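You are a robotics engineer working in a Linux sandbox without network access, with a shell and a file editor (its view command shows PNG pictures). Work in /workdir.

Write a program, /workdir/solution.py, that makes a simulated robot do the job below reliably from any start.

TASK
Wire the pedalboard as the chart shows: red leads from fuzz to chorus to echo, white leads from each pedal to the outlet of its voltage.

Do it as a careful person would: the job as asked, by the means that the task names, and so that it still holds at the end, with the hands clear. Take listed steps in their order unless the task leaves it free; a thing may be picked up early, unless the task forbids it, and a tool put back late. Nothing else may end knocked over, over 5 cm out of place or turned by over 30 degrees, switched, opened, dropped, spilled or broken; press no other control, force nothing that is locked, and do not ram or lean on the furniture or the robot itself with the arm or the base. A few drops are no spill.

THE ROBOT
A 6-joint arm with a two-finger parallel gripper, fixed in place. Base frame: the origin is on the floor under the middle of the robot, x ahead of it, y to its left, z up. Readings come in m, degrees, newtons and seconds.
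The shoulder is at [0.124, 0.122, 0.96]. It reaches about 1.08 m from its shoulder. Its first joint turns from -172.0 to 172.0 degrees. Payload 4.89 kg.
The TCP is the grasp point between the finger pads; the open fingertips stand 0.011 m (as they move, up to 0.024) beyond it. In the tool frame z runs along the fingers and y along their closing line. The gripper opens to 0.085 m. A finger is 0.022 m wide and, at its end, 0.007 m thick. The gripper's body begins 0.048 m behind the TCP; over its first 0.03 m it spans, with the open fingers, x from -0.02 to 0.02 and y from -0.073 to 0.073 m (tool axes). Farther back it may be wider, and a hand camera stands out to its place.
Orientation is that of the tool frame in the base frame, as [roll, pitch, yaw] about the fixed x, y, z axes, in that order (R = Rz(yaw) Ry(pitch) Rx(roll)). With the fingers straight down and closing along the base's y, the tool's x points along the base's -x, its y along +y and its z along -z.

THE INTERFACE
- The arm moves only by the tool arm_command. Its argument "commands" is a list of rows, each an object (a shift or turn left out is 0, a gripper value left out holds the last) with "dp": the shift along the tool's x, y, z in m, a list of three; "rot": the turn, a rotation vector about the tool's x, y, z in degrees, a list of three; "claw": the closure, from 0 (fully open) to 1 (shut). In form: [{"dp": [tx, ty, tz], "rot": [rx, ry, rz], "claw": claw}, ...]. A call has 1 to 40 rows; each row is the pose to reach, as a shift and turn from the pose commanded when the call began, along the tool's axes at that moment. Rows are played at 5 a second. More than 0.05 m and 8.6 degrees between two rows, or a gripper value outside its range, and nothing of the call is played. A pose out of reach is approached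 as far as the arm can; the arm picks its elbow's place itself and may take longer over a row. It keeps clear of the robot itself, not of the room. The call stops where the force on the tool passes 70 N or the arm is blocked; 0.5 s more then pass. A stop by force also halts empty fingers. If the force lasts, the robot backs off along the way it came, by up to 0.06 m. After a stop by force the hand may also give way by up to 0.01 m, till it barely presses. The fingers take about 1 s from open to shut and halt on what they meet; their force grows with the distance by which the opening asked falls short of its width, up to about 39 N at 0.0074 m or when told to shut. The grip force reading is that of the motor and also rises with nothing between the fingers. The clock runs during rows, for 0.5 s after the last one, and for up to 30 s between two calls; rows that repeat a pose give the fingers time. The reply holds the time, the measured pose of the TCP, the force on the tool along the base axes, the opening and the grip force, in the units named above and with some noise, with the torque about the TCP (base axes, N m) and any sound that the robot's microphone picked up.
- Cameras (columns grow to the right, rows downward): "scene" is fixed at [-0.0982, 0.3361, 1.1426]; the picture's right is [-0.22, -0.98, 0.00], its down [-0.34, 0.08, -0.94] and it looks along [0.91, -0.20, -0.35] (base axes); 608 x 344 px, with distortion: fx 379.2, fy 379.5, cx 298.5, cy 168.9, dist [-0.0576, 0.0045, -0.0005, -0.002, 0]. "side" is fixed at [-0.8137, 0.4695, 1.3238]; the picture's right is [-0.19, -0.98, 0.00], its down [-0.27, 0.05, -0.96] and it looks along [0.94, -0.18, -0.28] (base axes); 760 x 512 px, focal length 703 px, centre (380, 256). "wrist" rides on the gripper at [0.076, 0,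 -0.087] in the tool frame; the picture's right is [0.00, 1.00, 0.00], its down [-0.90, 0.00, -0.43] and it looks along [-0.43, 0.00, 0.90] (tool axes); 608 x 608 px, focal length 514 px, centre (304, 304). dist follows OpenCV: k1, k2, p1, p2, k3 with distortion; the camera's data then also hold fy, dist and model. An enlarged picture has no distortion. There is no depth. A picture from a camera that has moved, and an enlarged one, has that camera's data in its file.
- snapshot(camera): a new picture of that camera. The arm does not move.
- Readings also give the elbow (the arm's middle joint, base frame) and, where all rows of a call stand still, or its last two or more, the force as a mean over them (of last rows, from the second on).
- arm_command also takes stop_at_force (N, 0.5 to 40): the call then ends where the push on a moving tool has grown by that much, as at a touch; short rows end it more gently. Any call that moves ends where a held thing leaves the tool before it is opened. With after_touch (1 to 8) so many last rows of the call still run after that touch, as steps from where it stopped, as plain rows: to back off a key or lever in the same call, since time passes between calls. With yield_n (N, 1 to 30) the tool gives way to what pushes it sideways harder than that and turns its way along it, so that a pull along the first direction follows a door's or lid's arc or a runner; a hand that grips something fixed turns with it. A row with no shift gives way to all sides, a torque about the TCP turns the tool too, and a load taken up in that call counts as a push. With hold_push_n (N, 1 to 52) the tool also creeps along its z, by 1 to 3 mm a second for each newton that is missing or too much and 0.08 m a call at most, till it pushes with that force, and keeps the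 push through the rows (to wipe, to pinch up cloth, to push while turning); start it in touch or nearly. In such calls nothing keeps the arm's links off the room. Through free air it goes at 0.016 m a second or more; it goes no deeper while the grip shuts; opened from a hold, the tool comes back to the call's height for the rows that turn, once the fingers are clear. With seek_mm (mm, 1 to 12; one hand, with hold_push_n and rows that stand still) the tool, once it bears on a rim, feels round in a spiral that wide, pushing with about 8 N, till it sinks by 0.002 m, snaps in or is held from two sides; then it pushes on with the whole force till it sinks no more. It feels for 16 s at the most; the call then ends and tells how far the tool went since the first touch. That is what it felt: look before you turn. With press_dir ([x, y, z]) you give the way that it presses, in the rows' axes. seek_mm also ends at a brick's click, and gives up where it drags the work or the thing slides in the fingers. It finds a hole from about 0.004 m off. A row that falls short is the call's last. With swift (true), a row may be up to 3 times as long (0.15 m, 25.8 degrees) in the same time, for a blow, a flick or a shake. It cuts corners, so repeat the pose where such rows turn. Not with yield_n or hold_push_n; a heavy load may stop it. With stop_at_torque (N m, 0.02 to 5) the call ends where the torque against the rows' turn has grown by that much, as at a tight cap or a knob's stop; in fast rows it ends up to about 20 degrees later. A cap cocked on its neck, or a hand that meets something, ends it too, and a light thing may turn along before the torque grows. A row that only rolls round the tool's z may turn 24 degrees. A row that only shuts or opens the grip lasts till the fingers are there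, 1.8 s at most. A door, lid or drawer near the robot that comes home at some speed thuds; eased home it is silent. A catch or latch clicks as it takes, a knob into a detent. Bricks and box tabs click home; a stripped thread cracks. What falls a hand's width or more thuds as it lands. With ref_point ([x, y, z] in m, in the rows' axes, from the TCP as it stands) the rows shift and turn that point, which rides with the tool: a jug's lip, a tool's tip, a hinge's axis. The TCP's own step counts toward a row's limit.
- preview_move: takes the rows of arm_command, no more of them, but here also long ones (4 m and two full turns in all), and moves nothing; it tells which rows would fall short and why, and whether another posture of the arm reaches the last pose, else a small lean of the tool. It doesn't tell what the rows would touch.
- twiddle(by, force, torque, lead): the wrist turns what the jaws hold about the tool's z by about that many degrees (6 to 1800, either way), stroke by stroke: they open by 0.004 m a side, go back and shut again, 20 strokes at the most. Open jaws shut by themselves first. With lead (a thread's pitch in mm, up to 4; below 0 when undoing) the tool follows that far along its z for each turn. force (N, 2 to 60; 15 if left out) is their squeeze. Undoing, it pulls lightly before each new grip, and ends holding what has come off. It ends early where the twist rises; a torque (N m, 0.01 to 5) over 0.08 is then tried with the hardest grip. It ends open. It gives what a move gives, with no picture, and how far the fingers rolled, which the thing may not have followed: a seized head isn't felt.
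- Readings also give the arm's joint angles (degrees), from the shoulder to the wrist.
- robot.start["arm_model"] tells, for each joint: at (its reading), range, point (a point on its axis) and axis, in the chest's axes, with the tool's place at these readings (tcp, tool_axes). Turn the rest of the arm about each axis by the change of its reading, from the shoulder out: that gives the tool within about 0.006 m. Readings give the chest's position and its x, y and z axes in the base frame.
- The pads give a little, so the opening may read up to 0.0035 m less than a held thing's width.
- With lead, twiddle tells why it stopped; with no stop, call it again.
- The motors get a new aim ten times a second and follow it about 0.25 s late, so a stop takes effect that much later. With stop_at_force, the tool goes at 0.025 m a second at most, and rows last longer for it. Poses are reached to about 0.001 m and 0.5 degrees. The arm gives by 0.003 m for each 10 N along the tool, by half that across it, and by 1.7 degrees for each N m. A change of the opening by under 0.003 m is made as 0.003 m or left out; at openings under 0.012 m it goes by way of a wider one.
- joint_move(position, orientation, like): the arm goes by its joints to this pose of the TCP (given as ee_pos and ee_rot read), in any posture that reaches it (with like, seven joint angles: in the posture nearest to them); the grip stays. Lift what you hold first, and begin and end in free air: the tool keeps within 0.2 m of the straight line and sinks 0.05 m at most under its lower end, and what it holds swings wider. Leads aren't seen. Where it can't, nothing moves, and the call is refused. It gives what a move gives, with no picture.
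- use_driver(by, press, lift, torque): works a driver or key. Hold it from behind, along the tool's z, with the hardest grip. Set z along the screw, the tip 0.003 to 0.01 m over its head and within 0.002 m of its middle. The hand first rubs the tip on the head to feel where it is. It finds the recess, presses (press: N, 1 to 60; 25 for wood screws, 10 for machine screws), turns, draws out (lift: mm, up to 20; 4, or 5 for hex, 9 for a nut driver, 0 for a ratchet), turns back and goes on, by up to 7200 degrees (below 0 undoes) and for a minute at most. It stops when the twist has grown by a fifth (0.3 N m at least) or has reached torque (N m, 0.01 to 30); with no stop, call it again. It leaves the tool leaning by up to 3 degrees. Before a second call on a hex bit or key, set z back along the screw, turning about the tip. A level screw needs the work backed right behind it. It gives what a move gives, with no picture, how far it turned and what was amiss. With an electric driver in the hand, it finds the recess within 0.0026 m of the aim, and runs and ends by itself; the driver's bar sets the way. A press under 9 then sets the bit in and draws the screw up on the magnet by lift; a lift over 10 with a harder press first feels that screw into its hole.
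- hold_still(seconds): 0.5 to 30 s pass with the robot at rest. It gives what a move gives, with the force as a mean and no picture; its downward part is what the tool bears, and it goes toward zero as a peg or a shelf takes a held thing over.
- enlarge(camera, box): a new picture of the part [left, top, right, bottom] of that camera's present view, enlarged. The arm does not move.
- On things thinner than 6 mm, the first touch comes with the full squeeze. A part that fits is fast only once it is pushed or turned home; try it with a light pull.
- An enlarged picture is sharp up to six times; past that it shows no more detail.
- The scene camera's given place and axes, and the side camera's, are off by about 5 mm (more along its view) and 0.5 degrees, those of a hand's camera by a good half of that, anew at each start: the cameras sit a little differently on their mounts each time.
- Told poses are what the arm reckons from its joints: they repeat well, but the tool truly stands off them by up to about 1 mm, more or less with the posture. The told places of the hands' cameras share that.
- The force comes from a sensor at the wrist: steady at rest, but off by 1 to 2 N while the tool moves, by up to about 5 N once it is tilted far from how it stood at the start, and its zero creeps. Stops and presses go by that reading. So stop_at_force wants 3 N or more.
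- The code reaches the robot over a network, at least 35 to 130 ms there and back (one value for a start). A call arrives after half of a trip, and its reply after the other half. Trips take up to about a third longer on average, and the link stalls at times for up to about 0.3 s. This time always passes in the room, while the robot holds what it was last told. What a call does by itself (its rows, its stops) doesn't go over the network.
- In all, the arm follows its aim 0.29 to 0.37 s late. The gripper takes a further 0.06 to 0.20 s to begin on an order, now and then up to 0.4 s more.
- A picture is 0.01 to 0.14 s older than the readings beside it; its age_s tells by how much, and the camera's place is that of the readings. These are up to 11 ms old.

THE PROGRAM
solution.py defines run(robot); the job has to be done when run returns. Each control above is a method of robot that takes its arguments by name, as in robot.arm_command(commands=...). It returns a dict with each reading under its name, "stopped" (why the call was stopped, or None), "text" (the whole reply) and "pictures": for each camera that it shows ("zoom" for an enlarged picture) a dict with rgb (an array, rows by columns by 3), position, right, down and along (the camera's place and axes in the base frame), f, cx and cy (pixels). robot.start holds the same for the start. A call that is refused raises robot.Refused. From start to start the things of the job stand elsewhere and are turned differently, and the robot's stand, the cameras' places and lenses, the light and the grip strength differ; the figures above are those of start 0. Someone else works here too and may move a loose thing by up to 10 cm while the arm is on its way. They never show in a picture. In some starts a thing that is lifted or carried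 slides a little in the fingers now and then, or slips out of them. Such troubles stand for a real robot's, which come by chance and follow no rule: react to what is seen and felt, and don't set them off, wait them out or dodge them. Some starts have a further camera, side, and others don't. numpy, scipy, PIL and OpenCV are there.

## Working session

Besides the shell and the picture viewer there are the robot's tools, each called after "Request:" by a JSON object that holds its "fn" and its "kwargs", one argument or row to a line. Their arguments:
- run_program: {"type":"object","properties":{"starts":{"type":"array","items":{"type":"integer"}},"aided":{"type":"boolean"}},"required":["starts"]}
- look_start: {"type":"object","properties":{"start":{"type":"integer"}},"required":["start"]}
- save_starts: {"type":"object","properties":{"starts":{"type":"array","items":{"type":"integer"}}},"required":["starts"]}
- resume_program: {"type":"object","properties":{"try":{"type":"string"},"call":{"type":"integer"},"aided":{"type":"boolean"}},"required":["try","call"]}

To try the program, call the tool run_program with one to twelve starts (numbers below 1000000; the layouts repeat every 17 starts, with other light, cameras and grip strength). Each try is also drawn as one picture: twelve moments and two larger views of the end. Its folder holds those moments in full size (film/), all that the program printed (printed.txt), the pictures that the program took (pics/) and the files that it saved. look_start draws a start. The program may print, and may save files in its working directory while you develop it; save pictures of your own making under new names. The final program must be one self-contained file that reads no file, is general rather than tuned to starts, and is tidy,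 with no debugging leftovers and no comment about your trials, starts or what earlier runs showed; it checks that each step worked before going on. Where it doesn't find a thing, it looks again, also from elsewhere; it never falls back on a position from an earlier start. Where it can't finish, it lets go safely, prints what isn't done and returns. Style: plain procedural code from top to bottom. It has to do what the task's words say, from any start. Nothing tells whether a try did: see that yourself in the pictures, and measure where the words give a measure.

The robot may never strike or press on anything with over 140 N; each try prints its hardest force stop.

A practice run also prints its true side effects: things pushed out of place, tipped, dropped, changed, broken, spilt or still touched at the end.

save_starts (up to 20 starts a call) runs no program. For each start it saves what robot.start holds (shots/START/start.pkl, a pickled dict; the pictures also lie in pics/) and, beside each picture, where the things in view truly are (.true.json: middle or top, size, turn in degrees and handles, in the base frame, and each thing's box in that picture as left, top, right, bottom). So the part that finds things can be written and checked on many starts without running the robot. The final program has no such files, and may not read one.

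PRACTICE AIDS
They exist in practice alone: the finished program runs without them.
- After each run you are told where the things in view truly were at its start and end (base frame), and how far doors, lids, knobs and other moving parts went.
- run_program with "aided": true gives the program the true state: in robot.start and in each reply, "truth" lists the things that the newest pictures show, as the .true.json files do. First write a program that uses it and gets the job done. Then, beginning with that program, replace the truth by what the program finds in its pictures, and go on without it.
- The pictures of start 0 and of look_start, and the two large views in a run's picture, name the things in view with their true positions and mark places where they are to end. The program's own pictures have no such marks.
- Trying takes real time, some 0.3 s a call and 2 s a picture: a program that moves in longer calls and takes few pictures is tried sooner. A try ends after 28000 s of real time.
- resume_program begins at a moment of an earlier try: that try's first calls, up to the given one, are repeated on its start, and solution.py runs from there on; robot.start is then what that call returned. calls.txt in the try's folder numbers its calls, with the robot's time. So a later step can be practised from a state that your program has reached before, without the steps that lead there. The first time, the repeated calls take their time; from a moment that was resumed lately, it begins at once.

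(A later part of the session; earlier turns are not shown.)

View /workdir/tmp/sc.png

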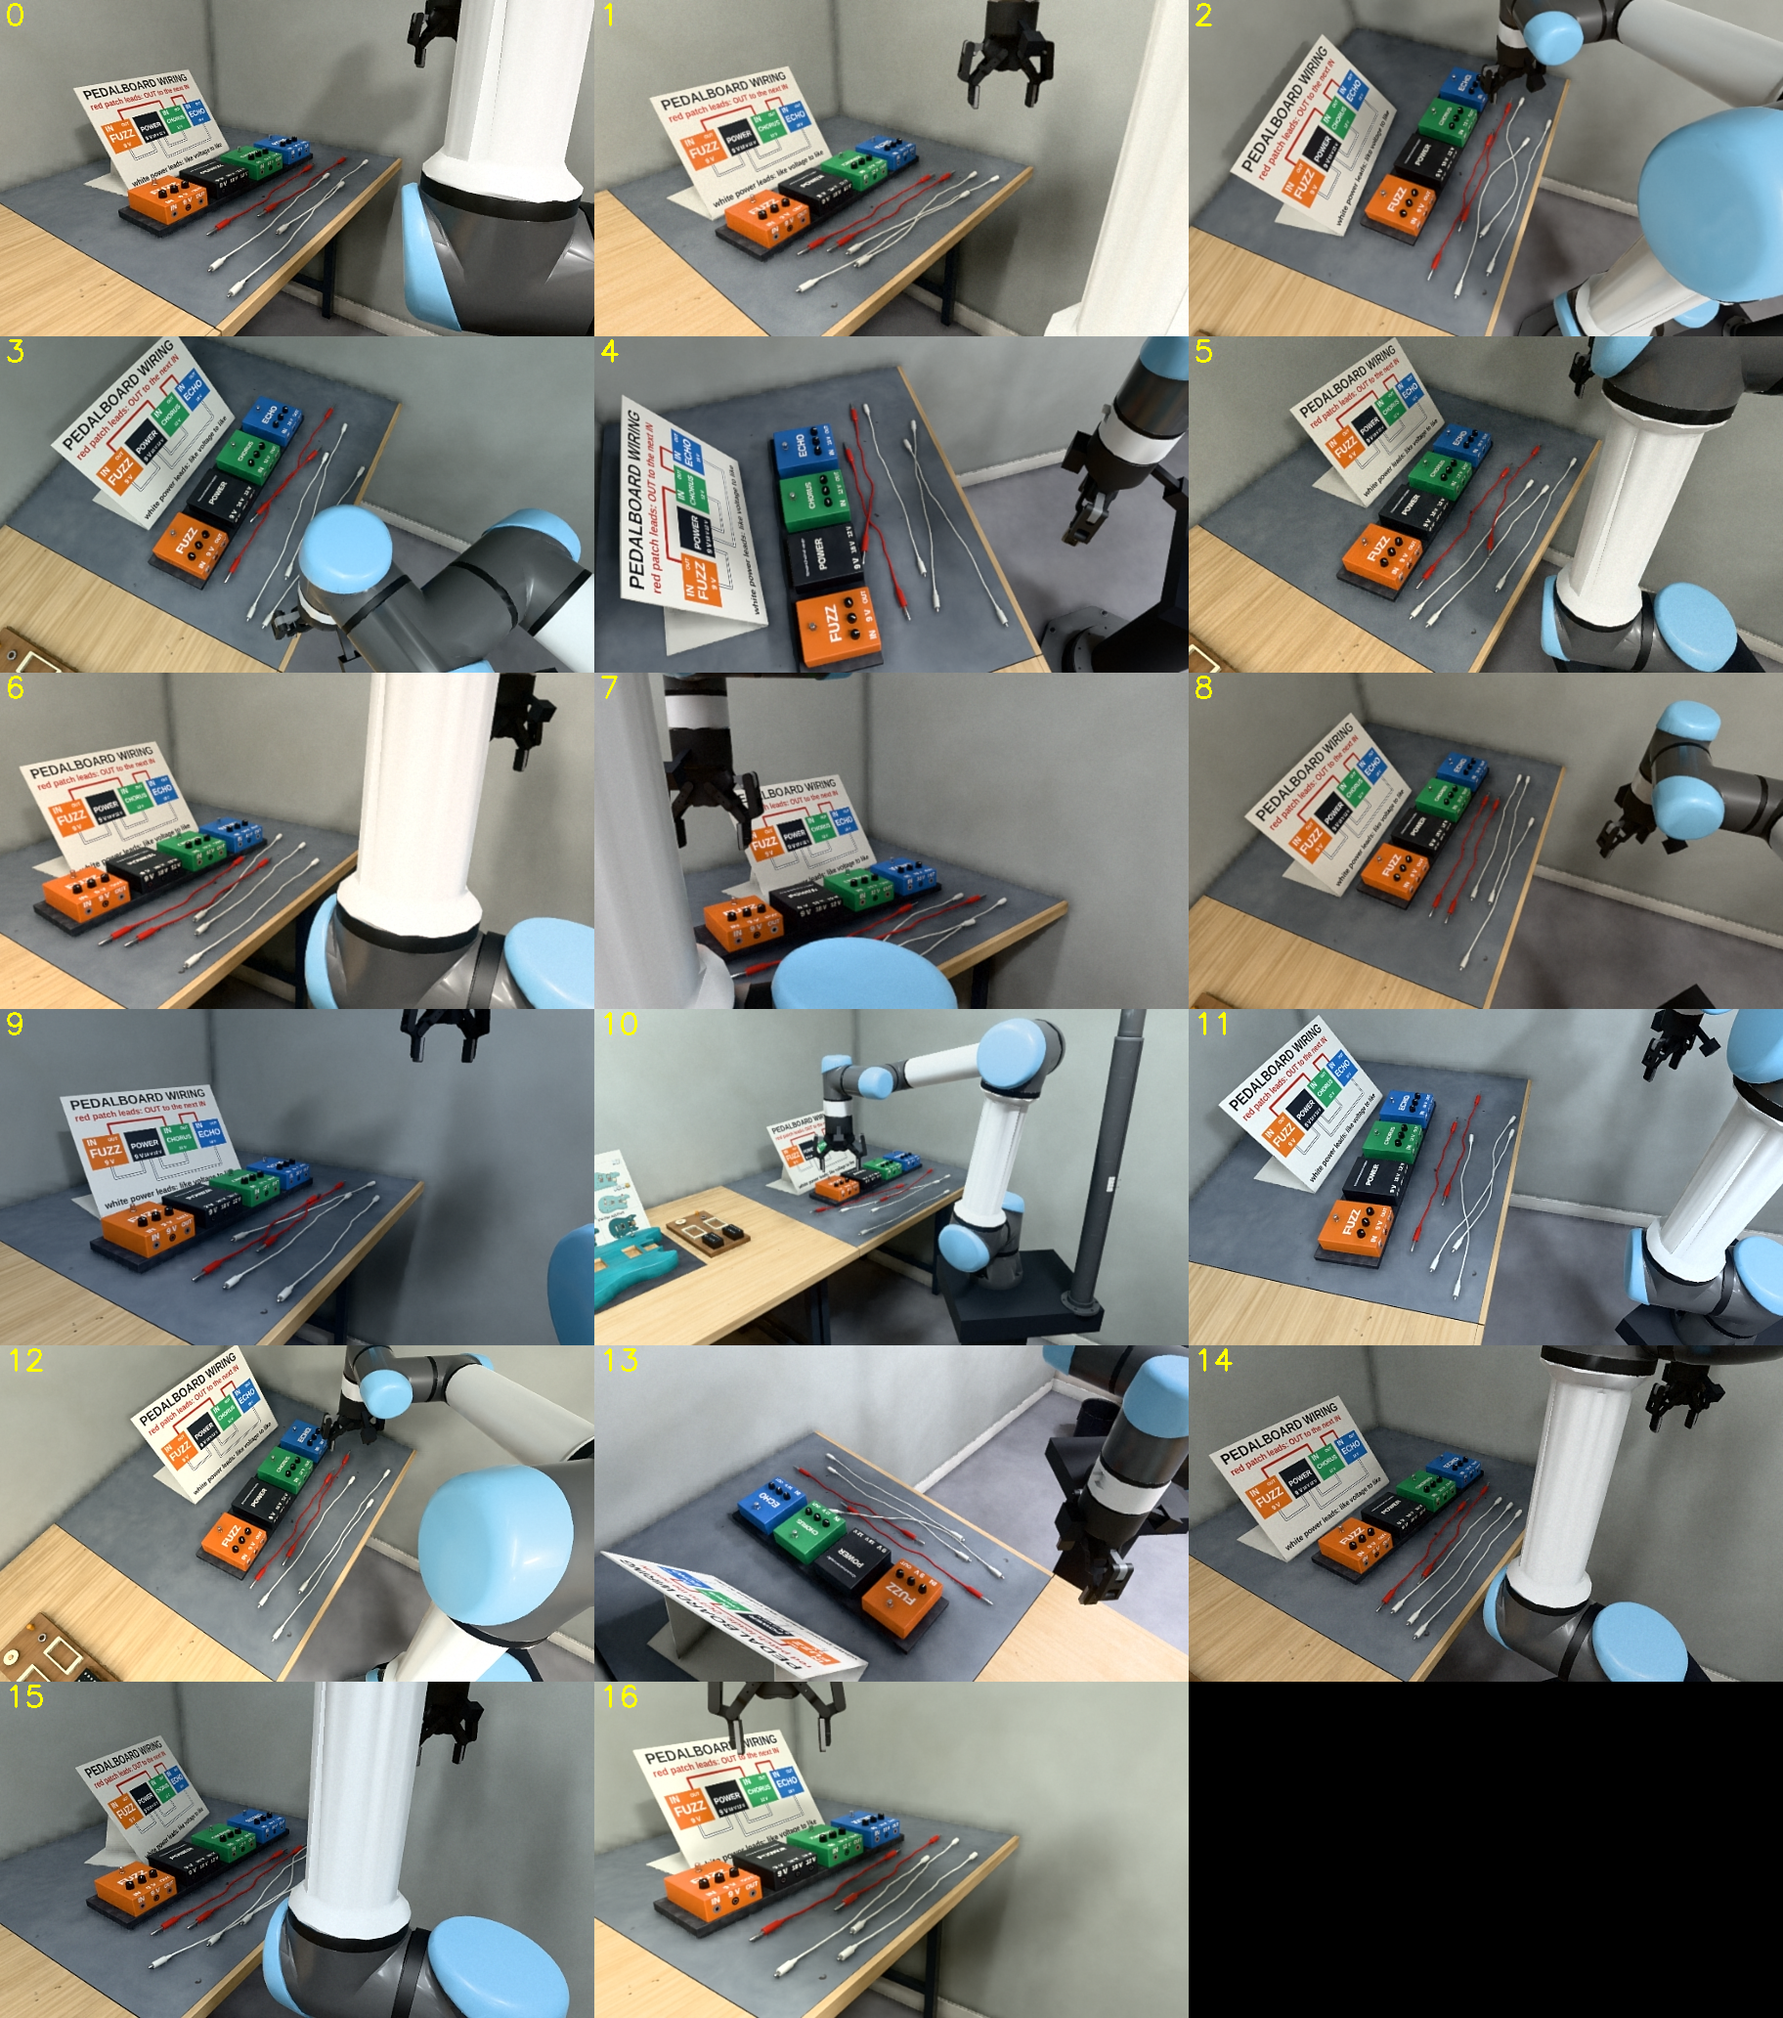

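View /workdir/tmp/wr.png

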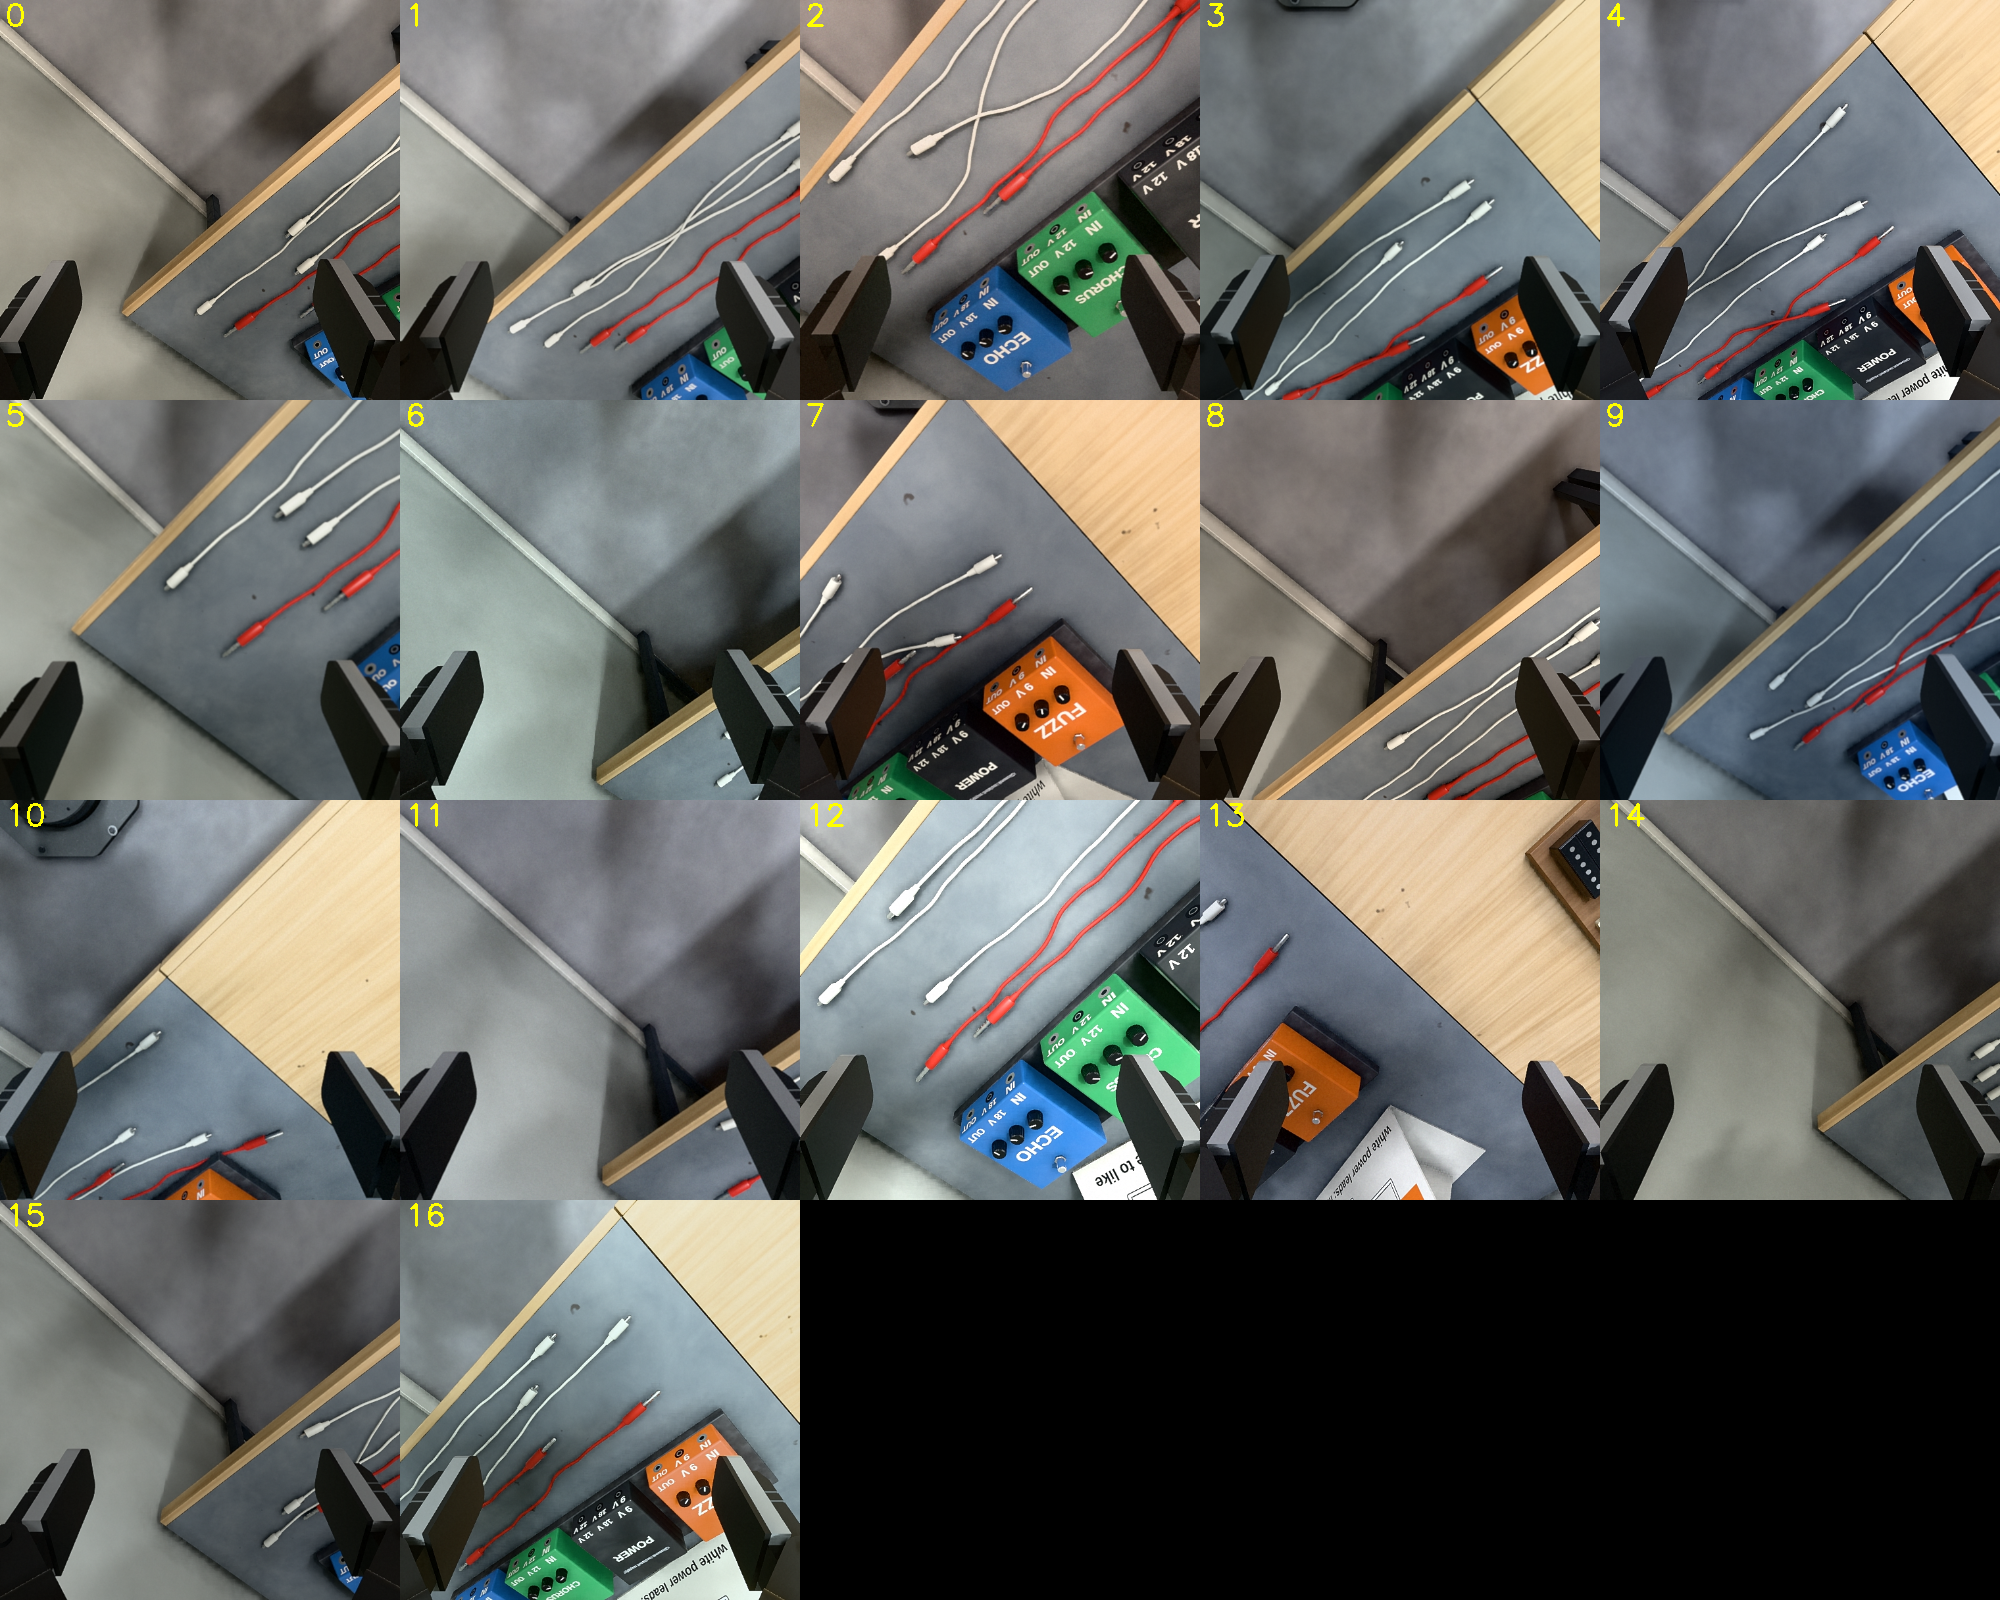

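```bash
cd /workdir; python3 - <<'E'
import json,pickle,numpy as np
for i in range(17):
    seen={}
    for cam in ('scene','side','wrist'):
        for t in json.load(open(f'shots/{i}/pics/000_{cam}.true.json'))['things']:
            seen[(t['name'],tuple(t['centre']))]=t
    print(i, set(k[0] for k in seen))
    if i<5:
        for k,t in seen.items():
            if 'plug' in k[0]: print('   ',t['name'],t['centre'],t['yaw'],t['tilt'],t['size'])
    d=pickle.load(open(f'shots/{i}/start.pkl','rb'))
    print('   ',d['chest position'],d['joint angles'],d['arm_model']['point'][1])
E
```

```text
0 {'patch lead', 'patch plug', 'power lead', 'power plug'}
    patch plug [0.606, 0.337, 0.746] 49.0 90 [0.013, 0.013, 0.076]
    patch plug [0.9, 0.063, 0.746] 49.0 90 [0.013, 0.013, 0.076]
    patch plug [0.66, 0.225, 0.746] 47.0 90 [0.013, 0.013, 0.076]
    patch plug [0.943, -0.06, 0.746] 47.0 90 [0.013, 0.013, 0.076]
    power plug [0.473, 0.347, 0.746] -132.0 90 [0.011, 0.011, 0.046]
    power plug [0.825, 0.033, 0.746] -132.0 90 [0.011, 0.011, 0.046]
    power plug [0.569, 0.209, 0.746] -134.0 90 [0.011, 0.011, 0.046]
    power plug [0.907, -0.12, 0.746] -134.0 90 [0.011, 0.011, 0.046]
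    power plug [0.4, 0.319, 0.746] -131.0 90 [0.011, 0.011, 0.046]
    power plug [0.758, 0.012, 0.746] -131.0 90 [0.011, 0.011, 0.046]
    [0.0001, -0.0001, 0.9599] [-27.7, 6.2, 0.0, 93.2, 99.3, 90.0, -27.7] [0.1242, 0.1222, 0.0]
1 {'patch lead', 'patch plug', 'power lead', 'power plug'}
    patch plug [0.624, 0.385, 0.746] 48.0 90 [0.013, 0.013, 0.076]
    patch plug [0.909, 0.101, 0.746] 47.0 90 [0.013, 0.013, 0.076]
    patch plug [0.631, 0.328, 0.746] 48.0 90 [0.013, 0.013, 0.076]
    patch plug [0.915, 0.044, 0.746] 47.0 90 [0.013, 0.013, 0.076]
    power plug [0.609, 0.302, 0.746] -136.0 90 [0.011, 0.011, 0.046]
    power plug [0.885, -0.079, 0.746] 36.0 90 [0.011, 0.011, 0.046]
    power plug [0.569, 0.285, 0.746] -137.0 90 [0.011, 0.011, 0.046]
    power plug [0.915, -0.027, 0.746] -136.0 90 [0.011, 0.011, 0.046]
    power plug [0.509, 0.386, 0.746] -143.0 90 [0.011, 0.011, 0.046]
    power plug [0.809, 0.023, 0.746] -148.0 90 [0.011, 0.011, 0.046]
    [0.0, -0.0, 0.9599] [-9.5, 0.1, 0.0, 103.0, 103.1, 90.0, -9.5] [0.0827, 0.1361, 0.0]
2 {'power lead', 'pedalboard', 'patch lead', 'power plug', 'patch plug'}
    patch plug [0.356, 0.347, 0.746] 47.0 90 [0.013, 0.013, 0.076]
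    patch plug [0.639, 0.061, 0.746] 46.0 90 [0.013, 0.013, 0.076]
    patch plug [0.437, 0.234, 0.746] 48.0 90 [0.013, 0.013, 0.076]
    patch plug [0.725, -0.047, 0.746] 47.0 90 [0.013, 0.013, 0.076]
    power plug [0.281, 0.317, 0.746] -133.0 90 [0.011, 0.011, 0.046]
    power plug [0.582, -0.028, 0.746] 126.0 89 [0.011, 0.011, 0.046]
    power plug [0.385, 0.2, 0.746] -151.0 90 [0.011, 0.011, 0.046]
    power plug [0.726, -0.092, 0.746] -141.0 90 [0.011, 0.011, 0.046]
    power plug [0.296, 0.228, 0.746] -138.0 90 [0.011, 0.011, 0.046]
    power plug [0.611, -0.123, 0.746] -138.0 90 [0.011, 0.011, 0.046]
    [0.0001, -0.0, 0.9601] [-9.2, 1.9, 0.0, 108.1, 110.0, 90.0, -9.1] [0.082, 0.1362, 0.0]
3 {'patch lead', 'patch plug', 'power lead', 'power plug'}
    patch plug [0.613, 0.35, 0.746] 45.0 90 [0.013, 0.013, 0.076]
    patch plug [0.867, 0.042, 0.747] 120.0 87 [0.013, 0.013, 0.076]
    patch plug [0.741, 0.242, 0.746] 119.0 89 [0.013, 0.013, 0.076]
    patch plug [1.0, -0.063, 0.746] 43.0 90 [0.013, 0.013, 0.076]
    power plug [0.5, 0.337, 0.746] -133.0 90 [0.011, 0.011, 0.046]
    power plug [0.846, 0.016, 0.746] -133.0 90 [0.011, 0.011, 0.046]
    power plug [0.563, 0.225, 0.746] -130.0 90 [0.011, 0.011, 0.046]
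    power plug [0.926, -0.077, 0.746] -130.0 90 [0.011, 0.011, 0.046]
    power plug [0.471, 0.307, 0.746] -141.0 90 [0.011, 0.011, 0.046]
    power plug [0.768, -0.059, 0.746] -141.0 90 [0.011, 0.011, 0.046]
    [-0.0001, 0.0001, 0.9599] [16.8, -14.6, 0.0, 117.8, 103.3, 90.0, 16.7] [0.0201, 0.1321, 0.0]
4 {'patch lead', 'patch plug', 'power lead', 'power plug'}
    patch plug [0.634, 0.345, 0.746] 52.0 90 [0.013, 0.013, 0.076]
    patch plug [0.922, 0.065, 0.746] 47.0 90 [0.013, 0.013, 0.076]
    patch plug [0.76, 0.274, 0.747] 113.0 87 [0.013, 0.013, 0.076]
    patch plug [0.979, -0.058, 0.746] 40.0 90 [0.013, 0.013, 0.076]
    power plug [0.634, 0.257, 0.746] -137.0 90 [0.011, 0.011, 0.046]
    power plug [0.957, -0.086, 0.746] -137.0 90 [0.011, 0.011, 0.046]
    power plug [0.45, 0.28, 0.746] -132.0 90 [0.011, 0.011, 0.046]
    power plug [0.808, -0.027, 0.746] 142.0 89 [0.011, 0.011, 0.046]
    power plug [0.577, 0.31, 0.746] -149.0 90 [0.011, 0.011, 0.046]
    power plug [0.822, -0.093, 0.746] -148.0 90 [0.011, 0.011, 0.046]
    [0.0, 0.0, 0.9601] [14.7, -9.0, 0.0, 107.4, 98.4, 90.0, 14.6] [0.0251, 0.1335, 0.0]
5 {'patch lead', 'patch plug', 'power lead', 'power plug'}
    [0.0002, -0.0, 0.9602] [-27.3, 8.7, 0.0, 97.4, 106.1, 90.0, -27.2] [0.1232, 0.1227, 0.0]
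6 {'patch lead', 'patch plug', 'power lead', 'power plug'}
    [-0.0, 0.0001, 0.96] [-44.2, 2.4, 0.0, 100.1, 102.4, 90.0, -44.1] [0.1561, 0.099, 0.0]
7 {'patch lead', 'patch plug', 'power lead', 'power plug'}
    [-0.0001, -0.0001, 0.96] [19.9, -12.4, 0.0, 119.6, 107.2, 90.0, 20.0] [0.013, 0.1297, 0.0]
8 {'patch lead', 'patch plug', 'power lead', 'power plug'}
    [0.0001, -0.0001, 0.9599] [-40.9, -13.0, 0.0, 121.6, 108.6, 90.0, -40.9] [0.1503, 0.1043, 0.0]
9 {'patch lead', 'patch plug', 'power lead', 'power plug'}
    [-0.0001, 0.0, 0.9599] [-13.0, -1.0, 0.0, 97.0, 95.9, 90.0, -13.1] [0.0911, 0.1344, 0.0]
10 {'patch lead', 'patch plug', 'power lead', 'power plug'}
    [-0.0, -0.0, 0.9601] [46.7, -8.7, 0.0, 113.0, 104.4, 90.0, 46.6] [-0.0404, 0.0947, 0.0]
11 {'patch lead', 'patch plug', 'power lead', 'power plug'}
    [0.0001, -0.0002, 0.9601] [-46.7, 1.0, 0.0, 106.3, 107.2, 90.0, -46.7] [0.1604, 0.0947, 0.0]
12 {'power lead', 'pedalboard', 'patch lead', 'power plug', 'patch plug'}
    [0.0, 0.0002, 0.96] [-6.1, 11.3, 0.0, 97.6, 108.9, 90.0, -6.1] [0.0746, 0.1372, 0.0]
13 {'power lead', 'humbucker', 'patch lead', 'power plug', 'patch plug'}
    [-0.0002, 0.0001, 0.9602] [38.0, 11.1, 0.0, 89.0, 100.1, 90.0, 38.0] [-0.0249, 0.1088, 0.0]
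14 {'patch lead', 'patch plug', 'power lead', 'power plug'}
    [0.0, 0.0, 0.9599] [-53.2, 8.4, 0.0, 91.1, 99.6, 90.0, -53.2] [0.1705, 0.0826, 0.0]
15 {'patch lead', 'patch plug', 'power lead', 'power plug'}
    [0.0001, 0.0, 0.9601] [-39.7, 3.4, 0.0, 97.6, 101.1, 90.0, -39.8] [0.1482, 0.1061, 0.0]
16 {'patch lead', 'patch plug', 'power lead', 'power plug'}
    [-0.0001, 0.0, 0.9601] [27.9, 5.8, 0.0, 94.7, 100.6, 90.0, 27.9] [-0.0047, 0.1219, 0.0]
```

Request:
{"fn": "look_start", "kwargs": {
  "start": 4
}}

```text
time_s: 0.0
ee_pos: [0.4338, 0.2358, 1.0811]
ee_rot: [180.0, 0.1, -179.9]
force: [0.0, 0.0, 0.0]
moment: [0.0, 0.0, 0.0]
grip_width: 0.0851
grip_force: 0.1
joint angles: [14.7, -9.0, 0.0, 107.4, 98.4, 90.0, 14.6]
elbow: [-0.0059, -0.0102, 1.38]
chest position: [0.0, 0.0, 0.9601]
chest axes: [[1.0, 0.0, 0.0], [0.0, 1.0, 0.0], [0.0, 0.0, 1.0]]
pictures: runs/002_start4/pics/000_scene.png, runs/002_start4/pics/000_wrist.png, runs/002_start4/pics/000_side.png
```

```bash
cd /workdir; python3 - <<'E'
import json,pickle,numpy as np
for i in (2,12,13):
    for cam in ('scene','side','wrist'):
        for t in json.load(open(f'shots/{i}/pics/000_{cam}.true.json'))['things']:
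            if t['name'] in('pedalboard','humbucker'): print(i,cam,t)
for i in range(17):
    seen={}
    for cam in ('scene','side','wrist'):
        for t in json.load(open(f'shots/{i}/pics/000_{cam}.true.json'))['things']:
            seen[(t['name'],tuple(t['centre']))]=t
    P=np.array([k[1] for k in seen if 'plug' in k[0]])
    print(i,len(P),P.mean(0).round(3),P.min(0),P.max(0))
E
```

```text
2 scene {'name': 'pedalboard', 'centre': [0.673, 0.215, 0.781], 'size': [0.58, 0.15, 0.082], 'yaw': -47.0, 'tilt': 0, 'foot_top_z': [0.74, 0.822], 'box': [175, 68, 314, 252]}
2 side {'name': 'pedalboard', 'centre': [0.673, 0.215, 0.781], 'size': [0.58, 0.15, 0.082], 'yaw': -47.0, 'tilt': 0, 'foot_top_z': [0.74, 0.822], 'box': [150, 235, 412, 407]}
2 wrist {'name': 'pedalboard', 'centre': [0.673, 0.215, 0.781], 'size': [0.58, 0.15, 0.082], 'yaw': -47.0, 'tilt': 0, 'foot_top_z': [0.74, 0.822], 'box': [191, 147, 608, 595]}
12 scene {'name': 'pedalboard', 'centre': [0.714, 0.259, 0.781], 'size': [0.58, 0.15, 0.082], 'yaw': -41.0, 'tilt': 0, 'foot_top_z': [0.74, 0.822], 'box': [200, 75, 336, 241]}
12 side {'name': 'pedalboard', 'centre': [0.714, 0.259, 0.781], 'size': [0.58, 0.15, 0.082], 'yaw': -41.0, 'tilt': 0, 'foot_top_z': [0.74, 0.822], 'box': [170, 219, 351, 413]}
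12 wrist {'name': 'pedalboard', 'centre': [0.714, 0.259, 0.781], 'size': [0.58, 0.15, 0.082], 'yaw': -41.0, 'tilt': 0, 'foot_top_z': [0.74, 0.822], 'box': [232, 123, 608, 591]}
13 scene {'name': 'humbucker', 'centre': [0.368, 0.649, 0.771], 'size': [0.038, 0.07, 0.026], 'yaw': -45.0, 'tilt': 0, 'foot_top_z': [0.758, 0.784]}
13 side {'name': 'humbucker', 'centre': [0.368, 0.649, 0.771], 'size': [0.038, 0.07, 0.026], 'yaw': -45.0, 'tilt': 0, 'foot_top_z': [0.758, 0.784]}
13 wrist {'name': 'humbucker', 'centre': [0.368, 0.649, 0.771], 'size': [0.038, 0.07, 0.026], 'yaw': -45.0, 'tilt': 0, 'foot_top_z': [0.758, 0.784], 'box': [531, 29, 608, 151]}
0 10 [0.704 0.136 0.746] [ 0.4   -0.12   0.746] [0.943 0.347 0.746]
1 10 [0.738 0.175 0.746] [ 0.509 -0.079  0.746] [0.915 0.386 0.746]
2 10 [0.504 0.11  0.746] [ 0.281 -0.123  0.746] [0.726 0.347 0.746]
3 10 [0.73  0.132 0.746] [ 0.471 -0.077  0.746] [1.    0.35  0.747]
4 10 [0.754 0.127 0.746] [ 0.45  -0.093  0.746] [0.979 0.345 0.747]
5 10 [0.513 0.12  0.746] [ 0.296 -0.154  0.746] [0.756 0.371 0.747]
6 10 [0.774 0.18  0.746] [ 0.516 -0.035  0.746] [1.063 0.42  0.746]
7 10 [0.647 0.021 0.746] [ 0.427 -0.23   0.746] [0.852 0.266 0.746]
8 10 [0.714 0.005 0.746] [ 0.439 -0.235  0.746] [0.936 0.216 0.746]
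9 10 [0.754 0.188 0.746] [ 0.492 -0.053  0.746] [0.97  0.414 0.746]
10 10 [0.714 0.18  0.746] [ 0.416 -0.065  0.746] [0.984 0.49  0.748]
11 10 [0.676 0.164 0.746] [ 0.412 -0.073  0.746] [0.934 0.367 0.746]
12 10 [0.557 0.145 0.746] [ 0.293 -0.115  0.746] [0.8   0.35  0.746]
13 10 [0.667 0.046 0.746] [ 0.425 -0.214  0.746] [0.914 0.292 0.747]
14 10 [0.6   0.106 0.746] [ 0.361 -0.093  0.746] [0.843 0.302 0.746]
15 10 [0.676 0.106 0.746] [ 0.449 -0.105  0.746] [0.922 0.332 0.746]
16 10 [0.731 0.182 0.746] [ 0.486 -0.04   0.746] [0.97  0.42  0.746]
```

View /workdir/shots/4/pics/000_scene.png

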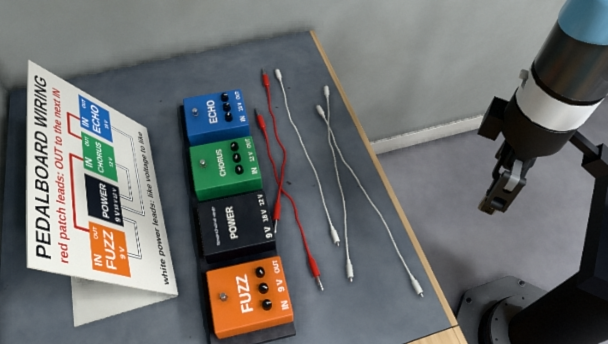

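```bash
cd /workdir; cat > tmp/base.py <<'E'
import numpy as np, cv2, pickle, time
from scipy.spatial.transform import Rotation as Rot

def pose(r):
    return np.array(r['ee_pos'], float), Rot.from_euler('xyz', r['ee_rot'], degrees=True).as_matrix()

def tool(yaw, pitch=0.0):
    """fingers down, tool -x pointing along yaw; pitch>0 leans the fingers forward"""
    return Rot.from_euler('z', yaw, degrees=True).as_matrix() @ Rot.from_euler('y', -pitch, degrees=True).as_matrix() @ np.diag([-1., 1, -1])

class S: pass
def move(robot, p, R, claw=None, step=0.045, hold=0, **kw):
    p0, R0 = pose(S.r)
    dp = R0.T @ (np.array(p) - p0)
    rv = Rot.from_matrix(R0.T @ R).as_rotvec(degrees=True)
    n = int(max(1, np.ceil(np.linalg.norm(dp) / step), np.ceil(np.linalg.norm(rv) / 8)))
    rows = [{'dp': list(dp * k / n), 'rot': list(rv * k / n)} for k in range(1, n + 1)]
    rows += [dict(rows[-1]) for _ in range(hold)]
    if claw is not None:
        for w in rows: w['claw'] = claw
    t=time.time()
    S.r = robot.arm_command(commands=rows, **kw)
    print('move', np.round(p, 4), S.r['ee_pos'], S.r['ee_rot'], S.r['force'], S.r['grip_width'], S.r['stopped'], S.r['joint angles'], list(S.r.get('pictures', {})), round(time.time()-t,2), S.r['time_s'])
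    return S.r
def keep(name, pic):
    pickle.dump({'pic':dict(pic), 'ee_pos':S.r['ee_pos'], 'ee_rot':S.r['ee_rot'], 'truth':S.r.get('truth')}, open(name + '.pkl', 'wb'))
    cv2.imwrite(name + '.png', pic['rgb'][:, :, ::-1])
E
cat tmp/base.py > solution.py; cat >> solution.py <<'E'
def run(robot):
    S.r = robot.start
    print(robot.start.keys())
    print(robot.start['truth'])
    c = np.array([0.673, 0.215, 0.78]); yaw = 43
    n = np.array([np.cos(np.radians(yaw)), np.sin(np.radians(yaw)), 0]); u = np.array([n[1], -n[0], 0]); z = np.array([0, 0, 1.])
    move(robot, c - 0.25 * n + 0.42 * z, tool(yaw))
    print(S.r['text'])
    S.r = robot.snapshot(camera='wrist'); keep('over', S.r['pictures']['wrist'])
    print(S.r['text'])
    for i, a in enumerate((-0.2, -0.067, 0.067, 0.2)):
        move(robot, c - 0.16 * n + a * u + 0.04 * z, tool(yaw, 30))
        S.r = robot.snapshot(camera='wrist'); keep(f'face{i}', S.r['pictures']['wrist'])
    r = robot.enlarge(camera='wrist', box=[152, 152, 456, 456]); keep('zoom', r['pictures']['zoom'])
    print(r['text'], {k: v for k, v in r['pictures']['zoom'].items() if k != 'rgb'}, r['pictures']['zoom']['rgb'].shape)
    move(robot, c - 0.16 * n + 0.2 * z, tool(yaw, 40))
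    S.r = robot.snapshot(camera='wrist'); keep('chart', S.r['pictures']['wrist'])
    move(robot, [0.356, 0.347, 0.80], tool(137), claw=0.6)
    S.r = robot.snapshot(camera='wrist'); keep('plug', S.r['pictures']['wrist'])
    move(robot, [0.281, 0.317, 0.80], tool(137), claw=0.6)
    S.r = robot.snapshot(camera='wrist'); keep('plug2', S.r['pictures']['wrist'])
    print(S.r['truth'])
E
```

```text
(no output)
```

Request:
{"fn": "run_program", "kwargs": {
  "starts": [2],
  "aided": true
}}

```text
start 2: the program crashed; ended at 2 s after 2 calls; force stops 0; side effects: none; picture: runs/003_start2/film.png
truly, at the start (base frame, m): patch lead middle [0.497, 0.204, 0.743]; patch plug middle [0.356, 0.347, 0.746], turned 47.0 degrees; patch plug middle [0.639, 0.061, 0.746], turned 46.0 degrees; patch lead middle [0.581, 0.094, 0.743]; patch plug middle [0.437, 0.234, 0.746], turned 48.0 degrees; patch plug middle [0.725, -0.047, 0.746], turned 47.0 degrees; power lead middle [0.453, 0.16, 0.743]; power plug middle [0.281, 0.317, 0.746], turned -133.0 degrees; power plug middle [0.582, -0.028, 0.746], turned 126.0 degrees; power lead middle [0.544, 0.044, 0.742]; power plug middle [0.385, 0.2, 0.746], turned -151.0 degrees; power plug middle [0.726, -0.092, 0.746], turned -141.0 degrees; power lead middle [0.453, 0.052, 0.742]; power plug middle [0.296, 0.228, 0.746], turned -138.0 degrees; power plug middle [0.611, -0.123, 0.746], turned -138.0 degrees; pedalboard middle [0.673, 0.215, 0.781], turned -47.0 degrees
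truly, at the end (base frame, m): patch lead middle [0.497, 0.204, 0.743]; patch plug middle [0.356, 0.347, 0.746], turned 47.0 degrees; patch plug middle [0.639, 0.061, 0.746], turned 46.0 degrees; patch lead middle [0.581, 0.094, 0.743]; patch plug middle [0.437, 0.234, 0.746], turned 48.0 degrees; patch plug middle [0.725, -0.047, 0.746], turned 47.0 degrees; power lead middle [0.453, 0.16, 0.743]; power plug middle [0.281, 0.317, 0.746], turned -133.0 degrees; power plug middle [0.582, -0.028, 0.746], turned 126.0 degrees; power lead middle [0.544, 0.044, 0.742]; power plug middle [0.385, 0.2, 0.746], turned -151.0 degrees; power plug middle [0.726, -0.092, 0.746], turned -141.0 degrees; power lead middle [0.453, 0.052, 0.742]; power plug middle [0.296, 0.228, 0.746], turned -138.0 degrees; power plug middle [0.611, -0.123, 0.746], turned -138.0 degrees
1]}, {'name': 'power plug', 'centre': [0.582, -0.028, 0.746], 'size': [0.011, 0.011, 0.046], 'yaw': 126.0, 'tilt': 89, 'foot_top_z': [0.74, 0.752]}, {'name': 'power lead', 'centre': [0.544, 0.044, 0.742], 'corners': [[0.395, 0.182, 0.746], [0.712, -0.077, 0.746], [0.712, -0.077, 0.746], [0.395, 0.182, 0.746]], 'top_z': 0.746}, {'name': 'power plug', 'centre': [0.385, 0.2, 0.746], 'size': [0.011, 0.011, 0.046], 'yaw': -151.0, 'tilt': 90, 'foot_top_z': [0.74, 0.751]}, {'name': 'power plug', 'centre': [0.726, -0.092, 0.746], 'size': [0.011, 0.011, 0.046], 'yaw': -141.0, 'tilt': 90, 'foot_top_z': [0.74, 0.751]}, {'name': 'power lead', 'centre': [0.453, 0.052, 0.742], 'corners': [[0.597, -0.107, 0.746], [0.597, -0.107, 0.746], [0.309, 0.212, 0.746], [0.309, 0.212, 0.746]], 'top_z': 0.746}, {'name': 'power plug', 'centre': [0.296, 0.228, 0.746], 'size': [0.011, 0.011, 0.046], 'yaw': -138.0, 'tilt': 90, 'foot_top_z': [0.74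, 0.751]}, {'name': 'power plug', 'centre': [0.611, -0.123, 0.746], 'size': [0.011, 0.011, 0.046], 'yaw': -138.0, 'tilt': 90, 'foot_top_z': [0.74, 0.751]}, {'name': 'pedalboard', 'centre': [0.673, 0.215, 0.781], 'size': [0.58, 0.15, 0.082], 'yaw': -47.0, 'tilt': 0, 'foot_top_z': [0.74, 0.822]}]
move [0.4902 0.0445 1.2   ] [0.4906, 0.0451, 1.2] [179.9, 0.1, -137.2] [-0.3, 0.1, -0.3] 0.0852 None [-12.1, -10.2, 0.0, 90.8, 80.6, 89.9, -54.9] [] 1.17 2.0
time_s: 2.0
ee_pos: [0.4906, 0.0451, 1.2]
ee_rot: [179.9, 0.1, -137.2]
force: [-0.3, 0.1, -0.3]
moment: [-0.02, -0.03, 0.02]
grip_width: 0.0852
grip_force: 0.1
joint angles: [-12.1, -10.2, 0.0, 90.8, 80.6, 89.9, -54.9]
elbow: [-0.0121, 0.0229, 1.3781]
joints allow a turn about the tool's z of: [230.0, -120.0]
chest position: [0.0001, -0.0, 0.9601]
chest axes: [[1.0, 0.0, 0.0], [0.0, 1.0, 0.0], [0.0, 0.0, 1.0]]
Traceback (most recent call last):
  File "solution.py", line 36, in run
    S.r = robot.snapshot(camera='wrist'); keep('over', S.r['pictures']['wrist'])
                                          ~~~~^^^^^^^^^^^^^^^^^^^^^^^^^^^^^^^^^^
  File "solution.py", line 26, in keep
    pickle.dump({'pic':dict(pic), 'ee_pos':S.r['ee_pos'], 'ee_rot':S.r['ee_rot'], 'truth':S.r.get('truth')}, open(name + '.pkl', 'wb'))
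                                           ~~~^^^^^^^^^^
KeyError: 'ee_pos'
```

```bash
cd /workdir; sed -i "s/S.r = robot.snapshot(camera='wrist'); keep(\(.*\), S.r\['pictures'\]\['wrist'\])/r = robot.snapshot(camera='wrist'); keep(\1, r['pictures']['wrist'])/; s/print(S.r\['truth'\])/print(r.keys(), r['text'], r['truth'])/; s/    print(robot.start\['truth'\])//" solution.py; tail -22 solution.py
```

```text
def run(robot):
    S.r = robot.start
    print(robot.start.keys())

    c = np.array([0.673, 0.215, 0.78]); yaw = 43
    n = np.array([np.cos(np.radians(yaw)), np.sin(np.radians(yaw)), 0]); u = np.array([n[1], -n[0], 0]); z = np.array([0, 0, 1.])
    move(robot, c - 0.25 * n + 0.42 * z, tool(yaw))
    print(S.r['text'])
    r = robot.snapshot(camera='wrist'); keep('over', r['pictures']['wrist'])
    print(S.r['text'])
    for i, a in enumerate((-0.2, -0.067, 0.067, 0.2)):
        move(robot, c - 0.16 * n + a * u + 0.04 * z, tool(yaw, 30))
        r = robot.snapshot(camera='wrist'); keep(f'face{i}', r['pictures']['wrist'])
    r = robot.enlarge(camera='wrist', box=[152, 152, 456, 456]); keep('zoom', r['pictures']['zoom'])
    print(r['text'], {k: v for k, v in r['pictures']['zoom'].items() if k != 'rgb'}, r['pictures']['zoom']['rgb'].shape)
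    move(robot, c - 0.16 * n + 0.2 * z, tool(yaw, 40))
    r = robot.snapshot(camera='wrist'); keep('chart', r['pictures']['wrist'])
    move(robot, [0.356, 0.347, 0.80], tool(137), claw=0.6)
    r = robot.snapshot(camera='wrist'); keep('plug', r['pictures']['wrist'])
    move(robot, [0.281, 0.317, 0.80], tool(137), claw=0.6)
    r = robot.snapshot(camera='wrist'); keep('plug2', r['pictures']['wrist'])
    print(r.keys(), r['text'], r['truth'])
```

Request:
{"fn": "run_program", "kwargs": {
  "starts": [2],
  "aided": true
}}

```text
start 2: the program ran to its end; ended at 17 s after 17 calls; force stops 0; side effects: none; picture: runs/004_start2/film.png
truly, at the start (base frame, m): patch lead middle [0.497, 0.204, 0.743]; patch plug middle [0.356, 0.347, 0.746], turned 47.0 degrees; patch plug middle [0.639, 0.061, 0.746], turned 46.0 degrees; patch lead middle [0.581, 0.094, 0.743]; patch plug middle [0.437, 0.234, 0.746], turned 48.0 degrees; patch plug middle [0.725, -0.047, 0.746], turned 47.0 degrees; power lead middle [0.453, 0.16, 0.743]; power plug middle [0.281, 0.317, 0.746], turned -133.0 degrees; power plug middle [0.582, -0.028, 0.746], turned 126.0 degrees; power lead middle [0.544, 0.044, 0.742]; power plug middle [0.385, 0.2, 0.746], turned -151.0 degrees; power plug middle [0.726, -0.092, 0.746], turned -141.0 degrees; power lead middle [0.453, 0.052, 0.742]; power plug middle [0.296, 0.228, 0.746], turned -138.0 degrees; power plug middle [0.611, -0.123, 0.746], turned -138.0 degrees; pedalboard middle [0.673, 0.215, 0.781], turned -47.0 degrees
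truly, at the end (base frame, m): patch lead middle [0.497, 0.204, 0.743]; patch plug middle [0.356, 0.347, 0.746], turned 47.0 degrees; patch plug middle [0.639, 0.061, 0.746], turned 46.0 degrees; patch lead middle [0.581, 0.094, 0.743]; patch plug middle [0.437, 0.234, 0.746], turned 48.0 degrees; patch plug middle [0.725, -0.047, 0.746], turned 47.0 degrees; power lead middle [0.453, 0.16, 0.743]; power plug middle [0.281, 0.317, 0.746], turned -133.0 degrees; power plug middle [0.582, -0.028, 0.746], turned 126.0 degrees; power lead middle [0.544, 0.044, 0.742]; power plug middle [0.385, 0.2, 0.746], turned -151.0 degrees; power plug middle [0.726, -0.092, 0.746], turned -141.0 degrees; power lead middle [0.453, 0.052, 0.742]; power plug middle [0.296, 0.228, 0.746], turned -138.0 degrees; power plug middle [0.611, -0.123, 0.746], turned -138.0 degrees; pedalboard middle [0.673, 0.215, 0.781], turned -47.0 degrees
', 'truth', 'pictures']) taken [{'name': 'patch lead', 'centre': [0.497, 0.204, 0.743], 'corners': [[0.381, 0.321, 0.747], [0.613, 0.086, 0.747], [0.613, 0.086, 0.747], [0.381, 0.321, 0.747]], 'top_z': 0.747}, {'name': 'patch plug', 'centre': [0.356, 0.347, 0.746], 'size': [0.013, 0.013, 0.076], 'yaw': 47.0, 'tilt': 90, 'foot_top_z': [0.74, 0.753]}, {'name': 'patch plug', 'centre': [0.639, 0.061, 0.746], 'size': [0.013, 0.013, 0.076], 'yaw': 46.0, 'tilt': 90, 'foot_top_z': [0.74, 0.753]}, {'name': 'patch lead', 'centre': [0.581, 0.094, 0.743], 'corners': [[0.463, 0.209, 0.747], [0.699, -0.022, 0.747], [0.699, -0.022, 0.747], [0.463, 0.209, 0.747]], 'top_z': 0.747}, {'name': 'patch plug', 'centre': [0.437, 0.234, 0.746], 'size': [0.013, 0.013, 0.076], 'yaw': 48.0, 'tilt': 90, 'foot_top_z': [0.74, 0.753]}, {'name': 'patch plug', 'centre': [0.725, -0.047, 0.746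], 'size': [0.013, 0.013, 0.076], 'yaw': 47.0, 'tilt': 90, 'foot_top_z': [0.74, 0.753]}, {'name': 'power lead', 'centre': [0.453, 0.16, 0.743], 'corners': [[0.572, -0.01, 0.747], [0.572, -0.01, 0.747], [0.296, 0.303, 0.746], [0.296, 0.303, 0.746]], 'top_z': 0.747}, {'name': 'power plug', 'centre': [0.281, 0.317, 0.746], 'size': [0.011, 0.011, 0.046], 'yaw': -133.0, 'tilt': 90, 'foot_top_z': [0.74, 0.751]}, {'name': 'power plug', 'centre': [0.582, -0.028, 0.746], 'size': [0.011, 0.011, 0.046], 'yaw': 126.0, 'tilt': 89, 'foot_top_z': [0.74, 0.752]}, {'name': 'power lead', 'centre': [0.544, 0.044, 0.742], 'corners': [[0.395, 0.182, 0.746], [0.712, -0.077, 0.746], [0.712, -0.077, 0.746], [0.395, 0.182, 0.746]], 'top_z': 0.746}, {'name': 'power plug', 'centre': [0.385, 0.2, 0.746], 'size': [0.011, 0.011, 0.046], 'yaw': -151.0, 'tilt': 90, 'foot_top_z': [0.74, 0.751]}, {'name': 'power plug', 'centre': [0.726, -0.092, 0.746], 'size': [0.011, 0.011, 0.046], 'yaw': -141.0, 'tilt': 90, 'foot_top_z': [0.74, 0.751]}, {'name': 'power lead', 'centre': [0.453, 0.052, 0.742], 'corners': [[0.597, -0.107, 0.746], [0.597, -0.107, 0.746], [0.309, 0.212, 0.746], [0.309, 0.212, 0.746]], 'top_z': 0.746}, {'name': 'power plug', 'centre': [0.296, 0.228, 0.746], 'size': [0.011, 0.011, 0.046], 'yaw': -138.0, 'tilt': 90, 'foot_top_z': [0.74, 0.751]}, {'name': 'power plug', 'centre': [0.611, -0.123, 0.746], 'size': [0.011, 0.011, 0.046], 'yaw': -138.0, 'tilt': 90, 'foot_top_z': [0.74, 0.751]}, {'name': 'pedalboard', 'centre': [0.673, 0.215, 0.781], 'size': [0.58, 0.15, 0.082], 'yaw': -47.0, 'tilt': 0, 'foot_top_z': [0.74, 0.822]}]
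```

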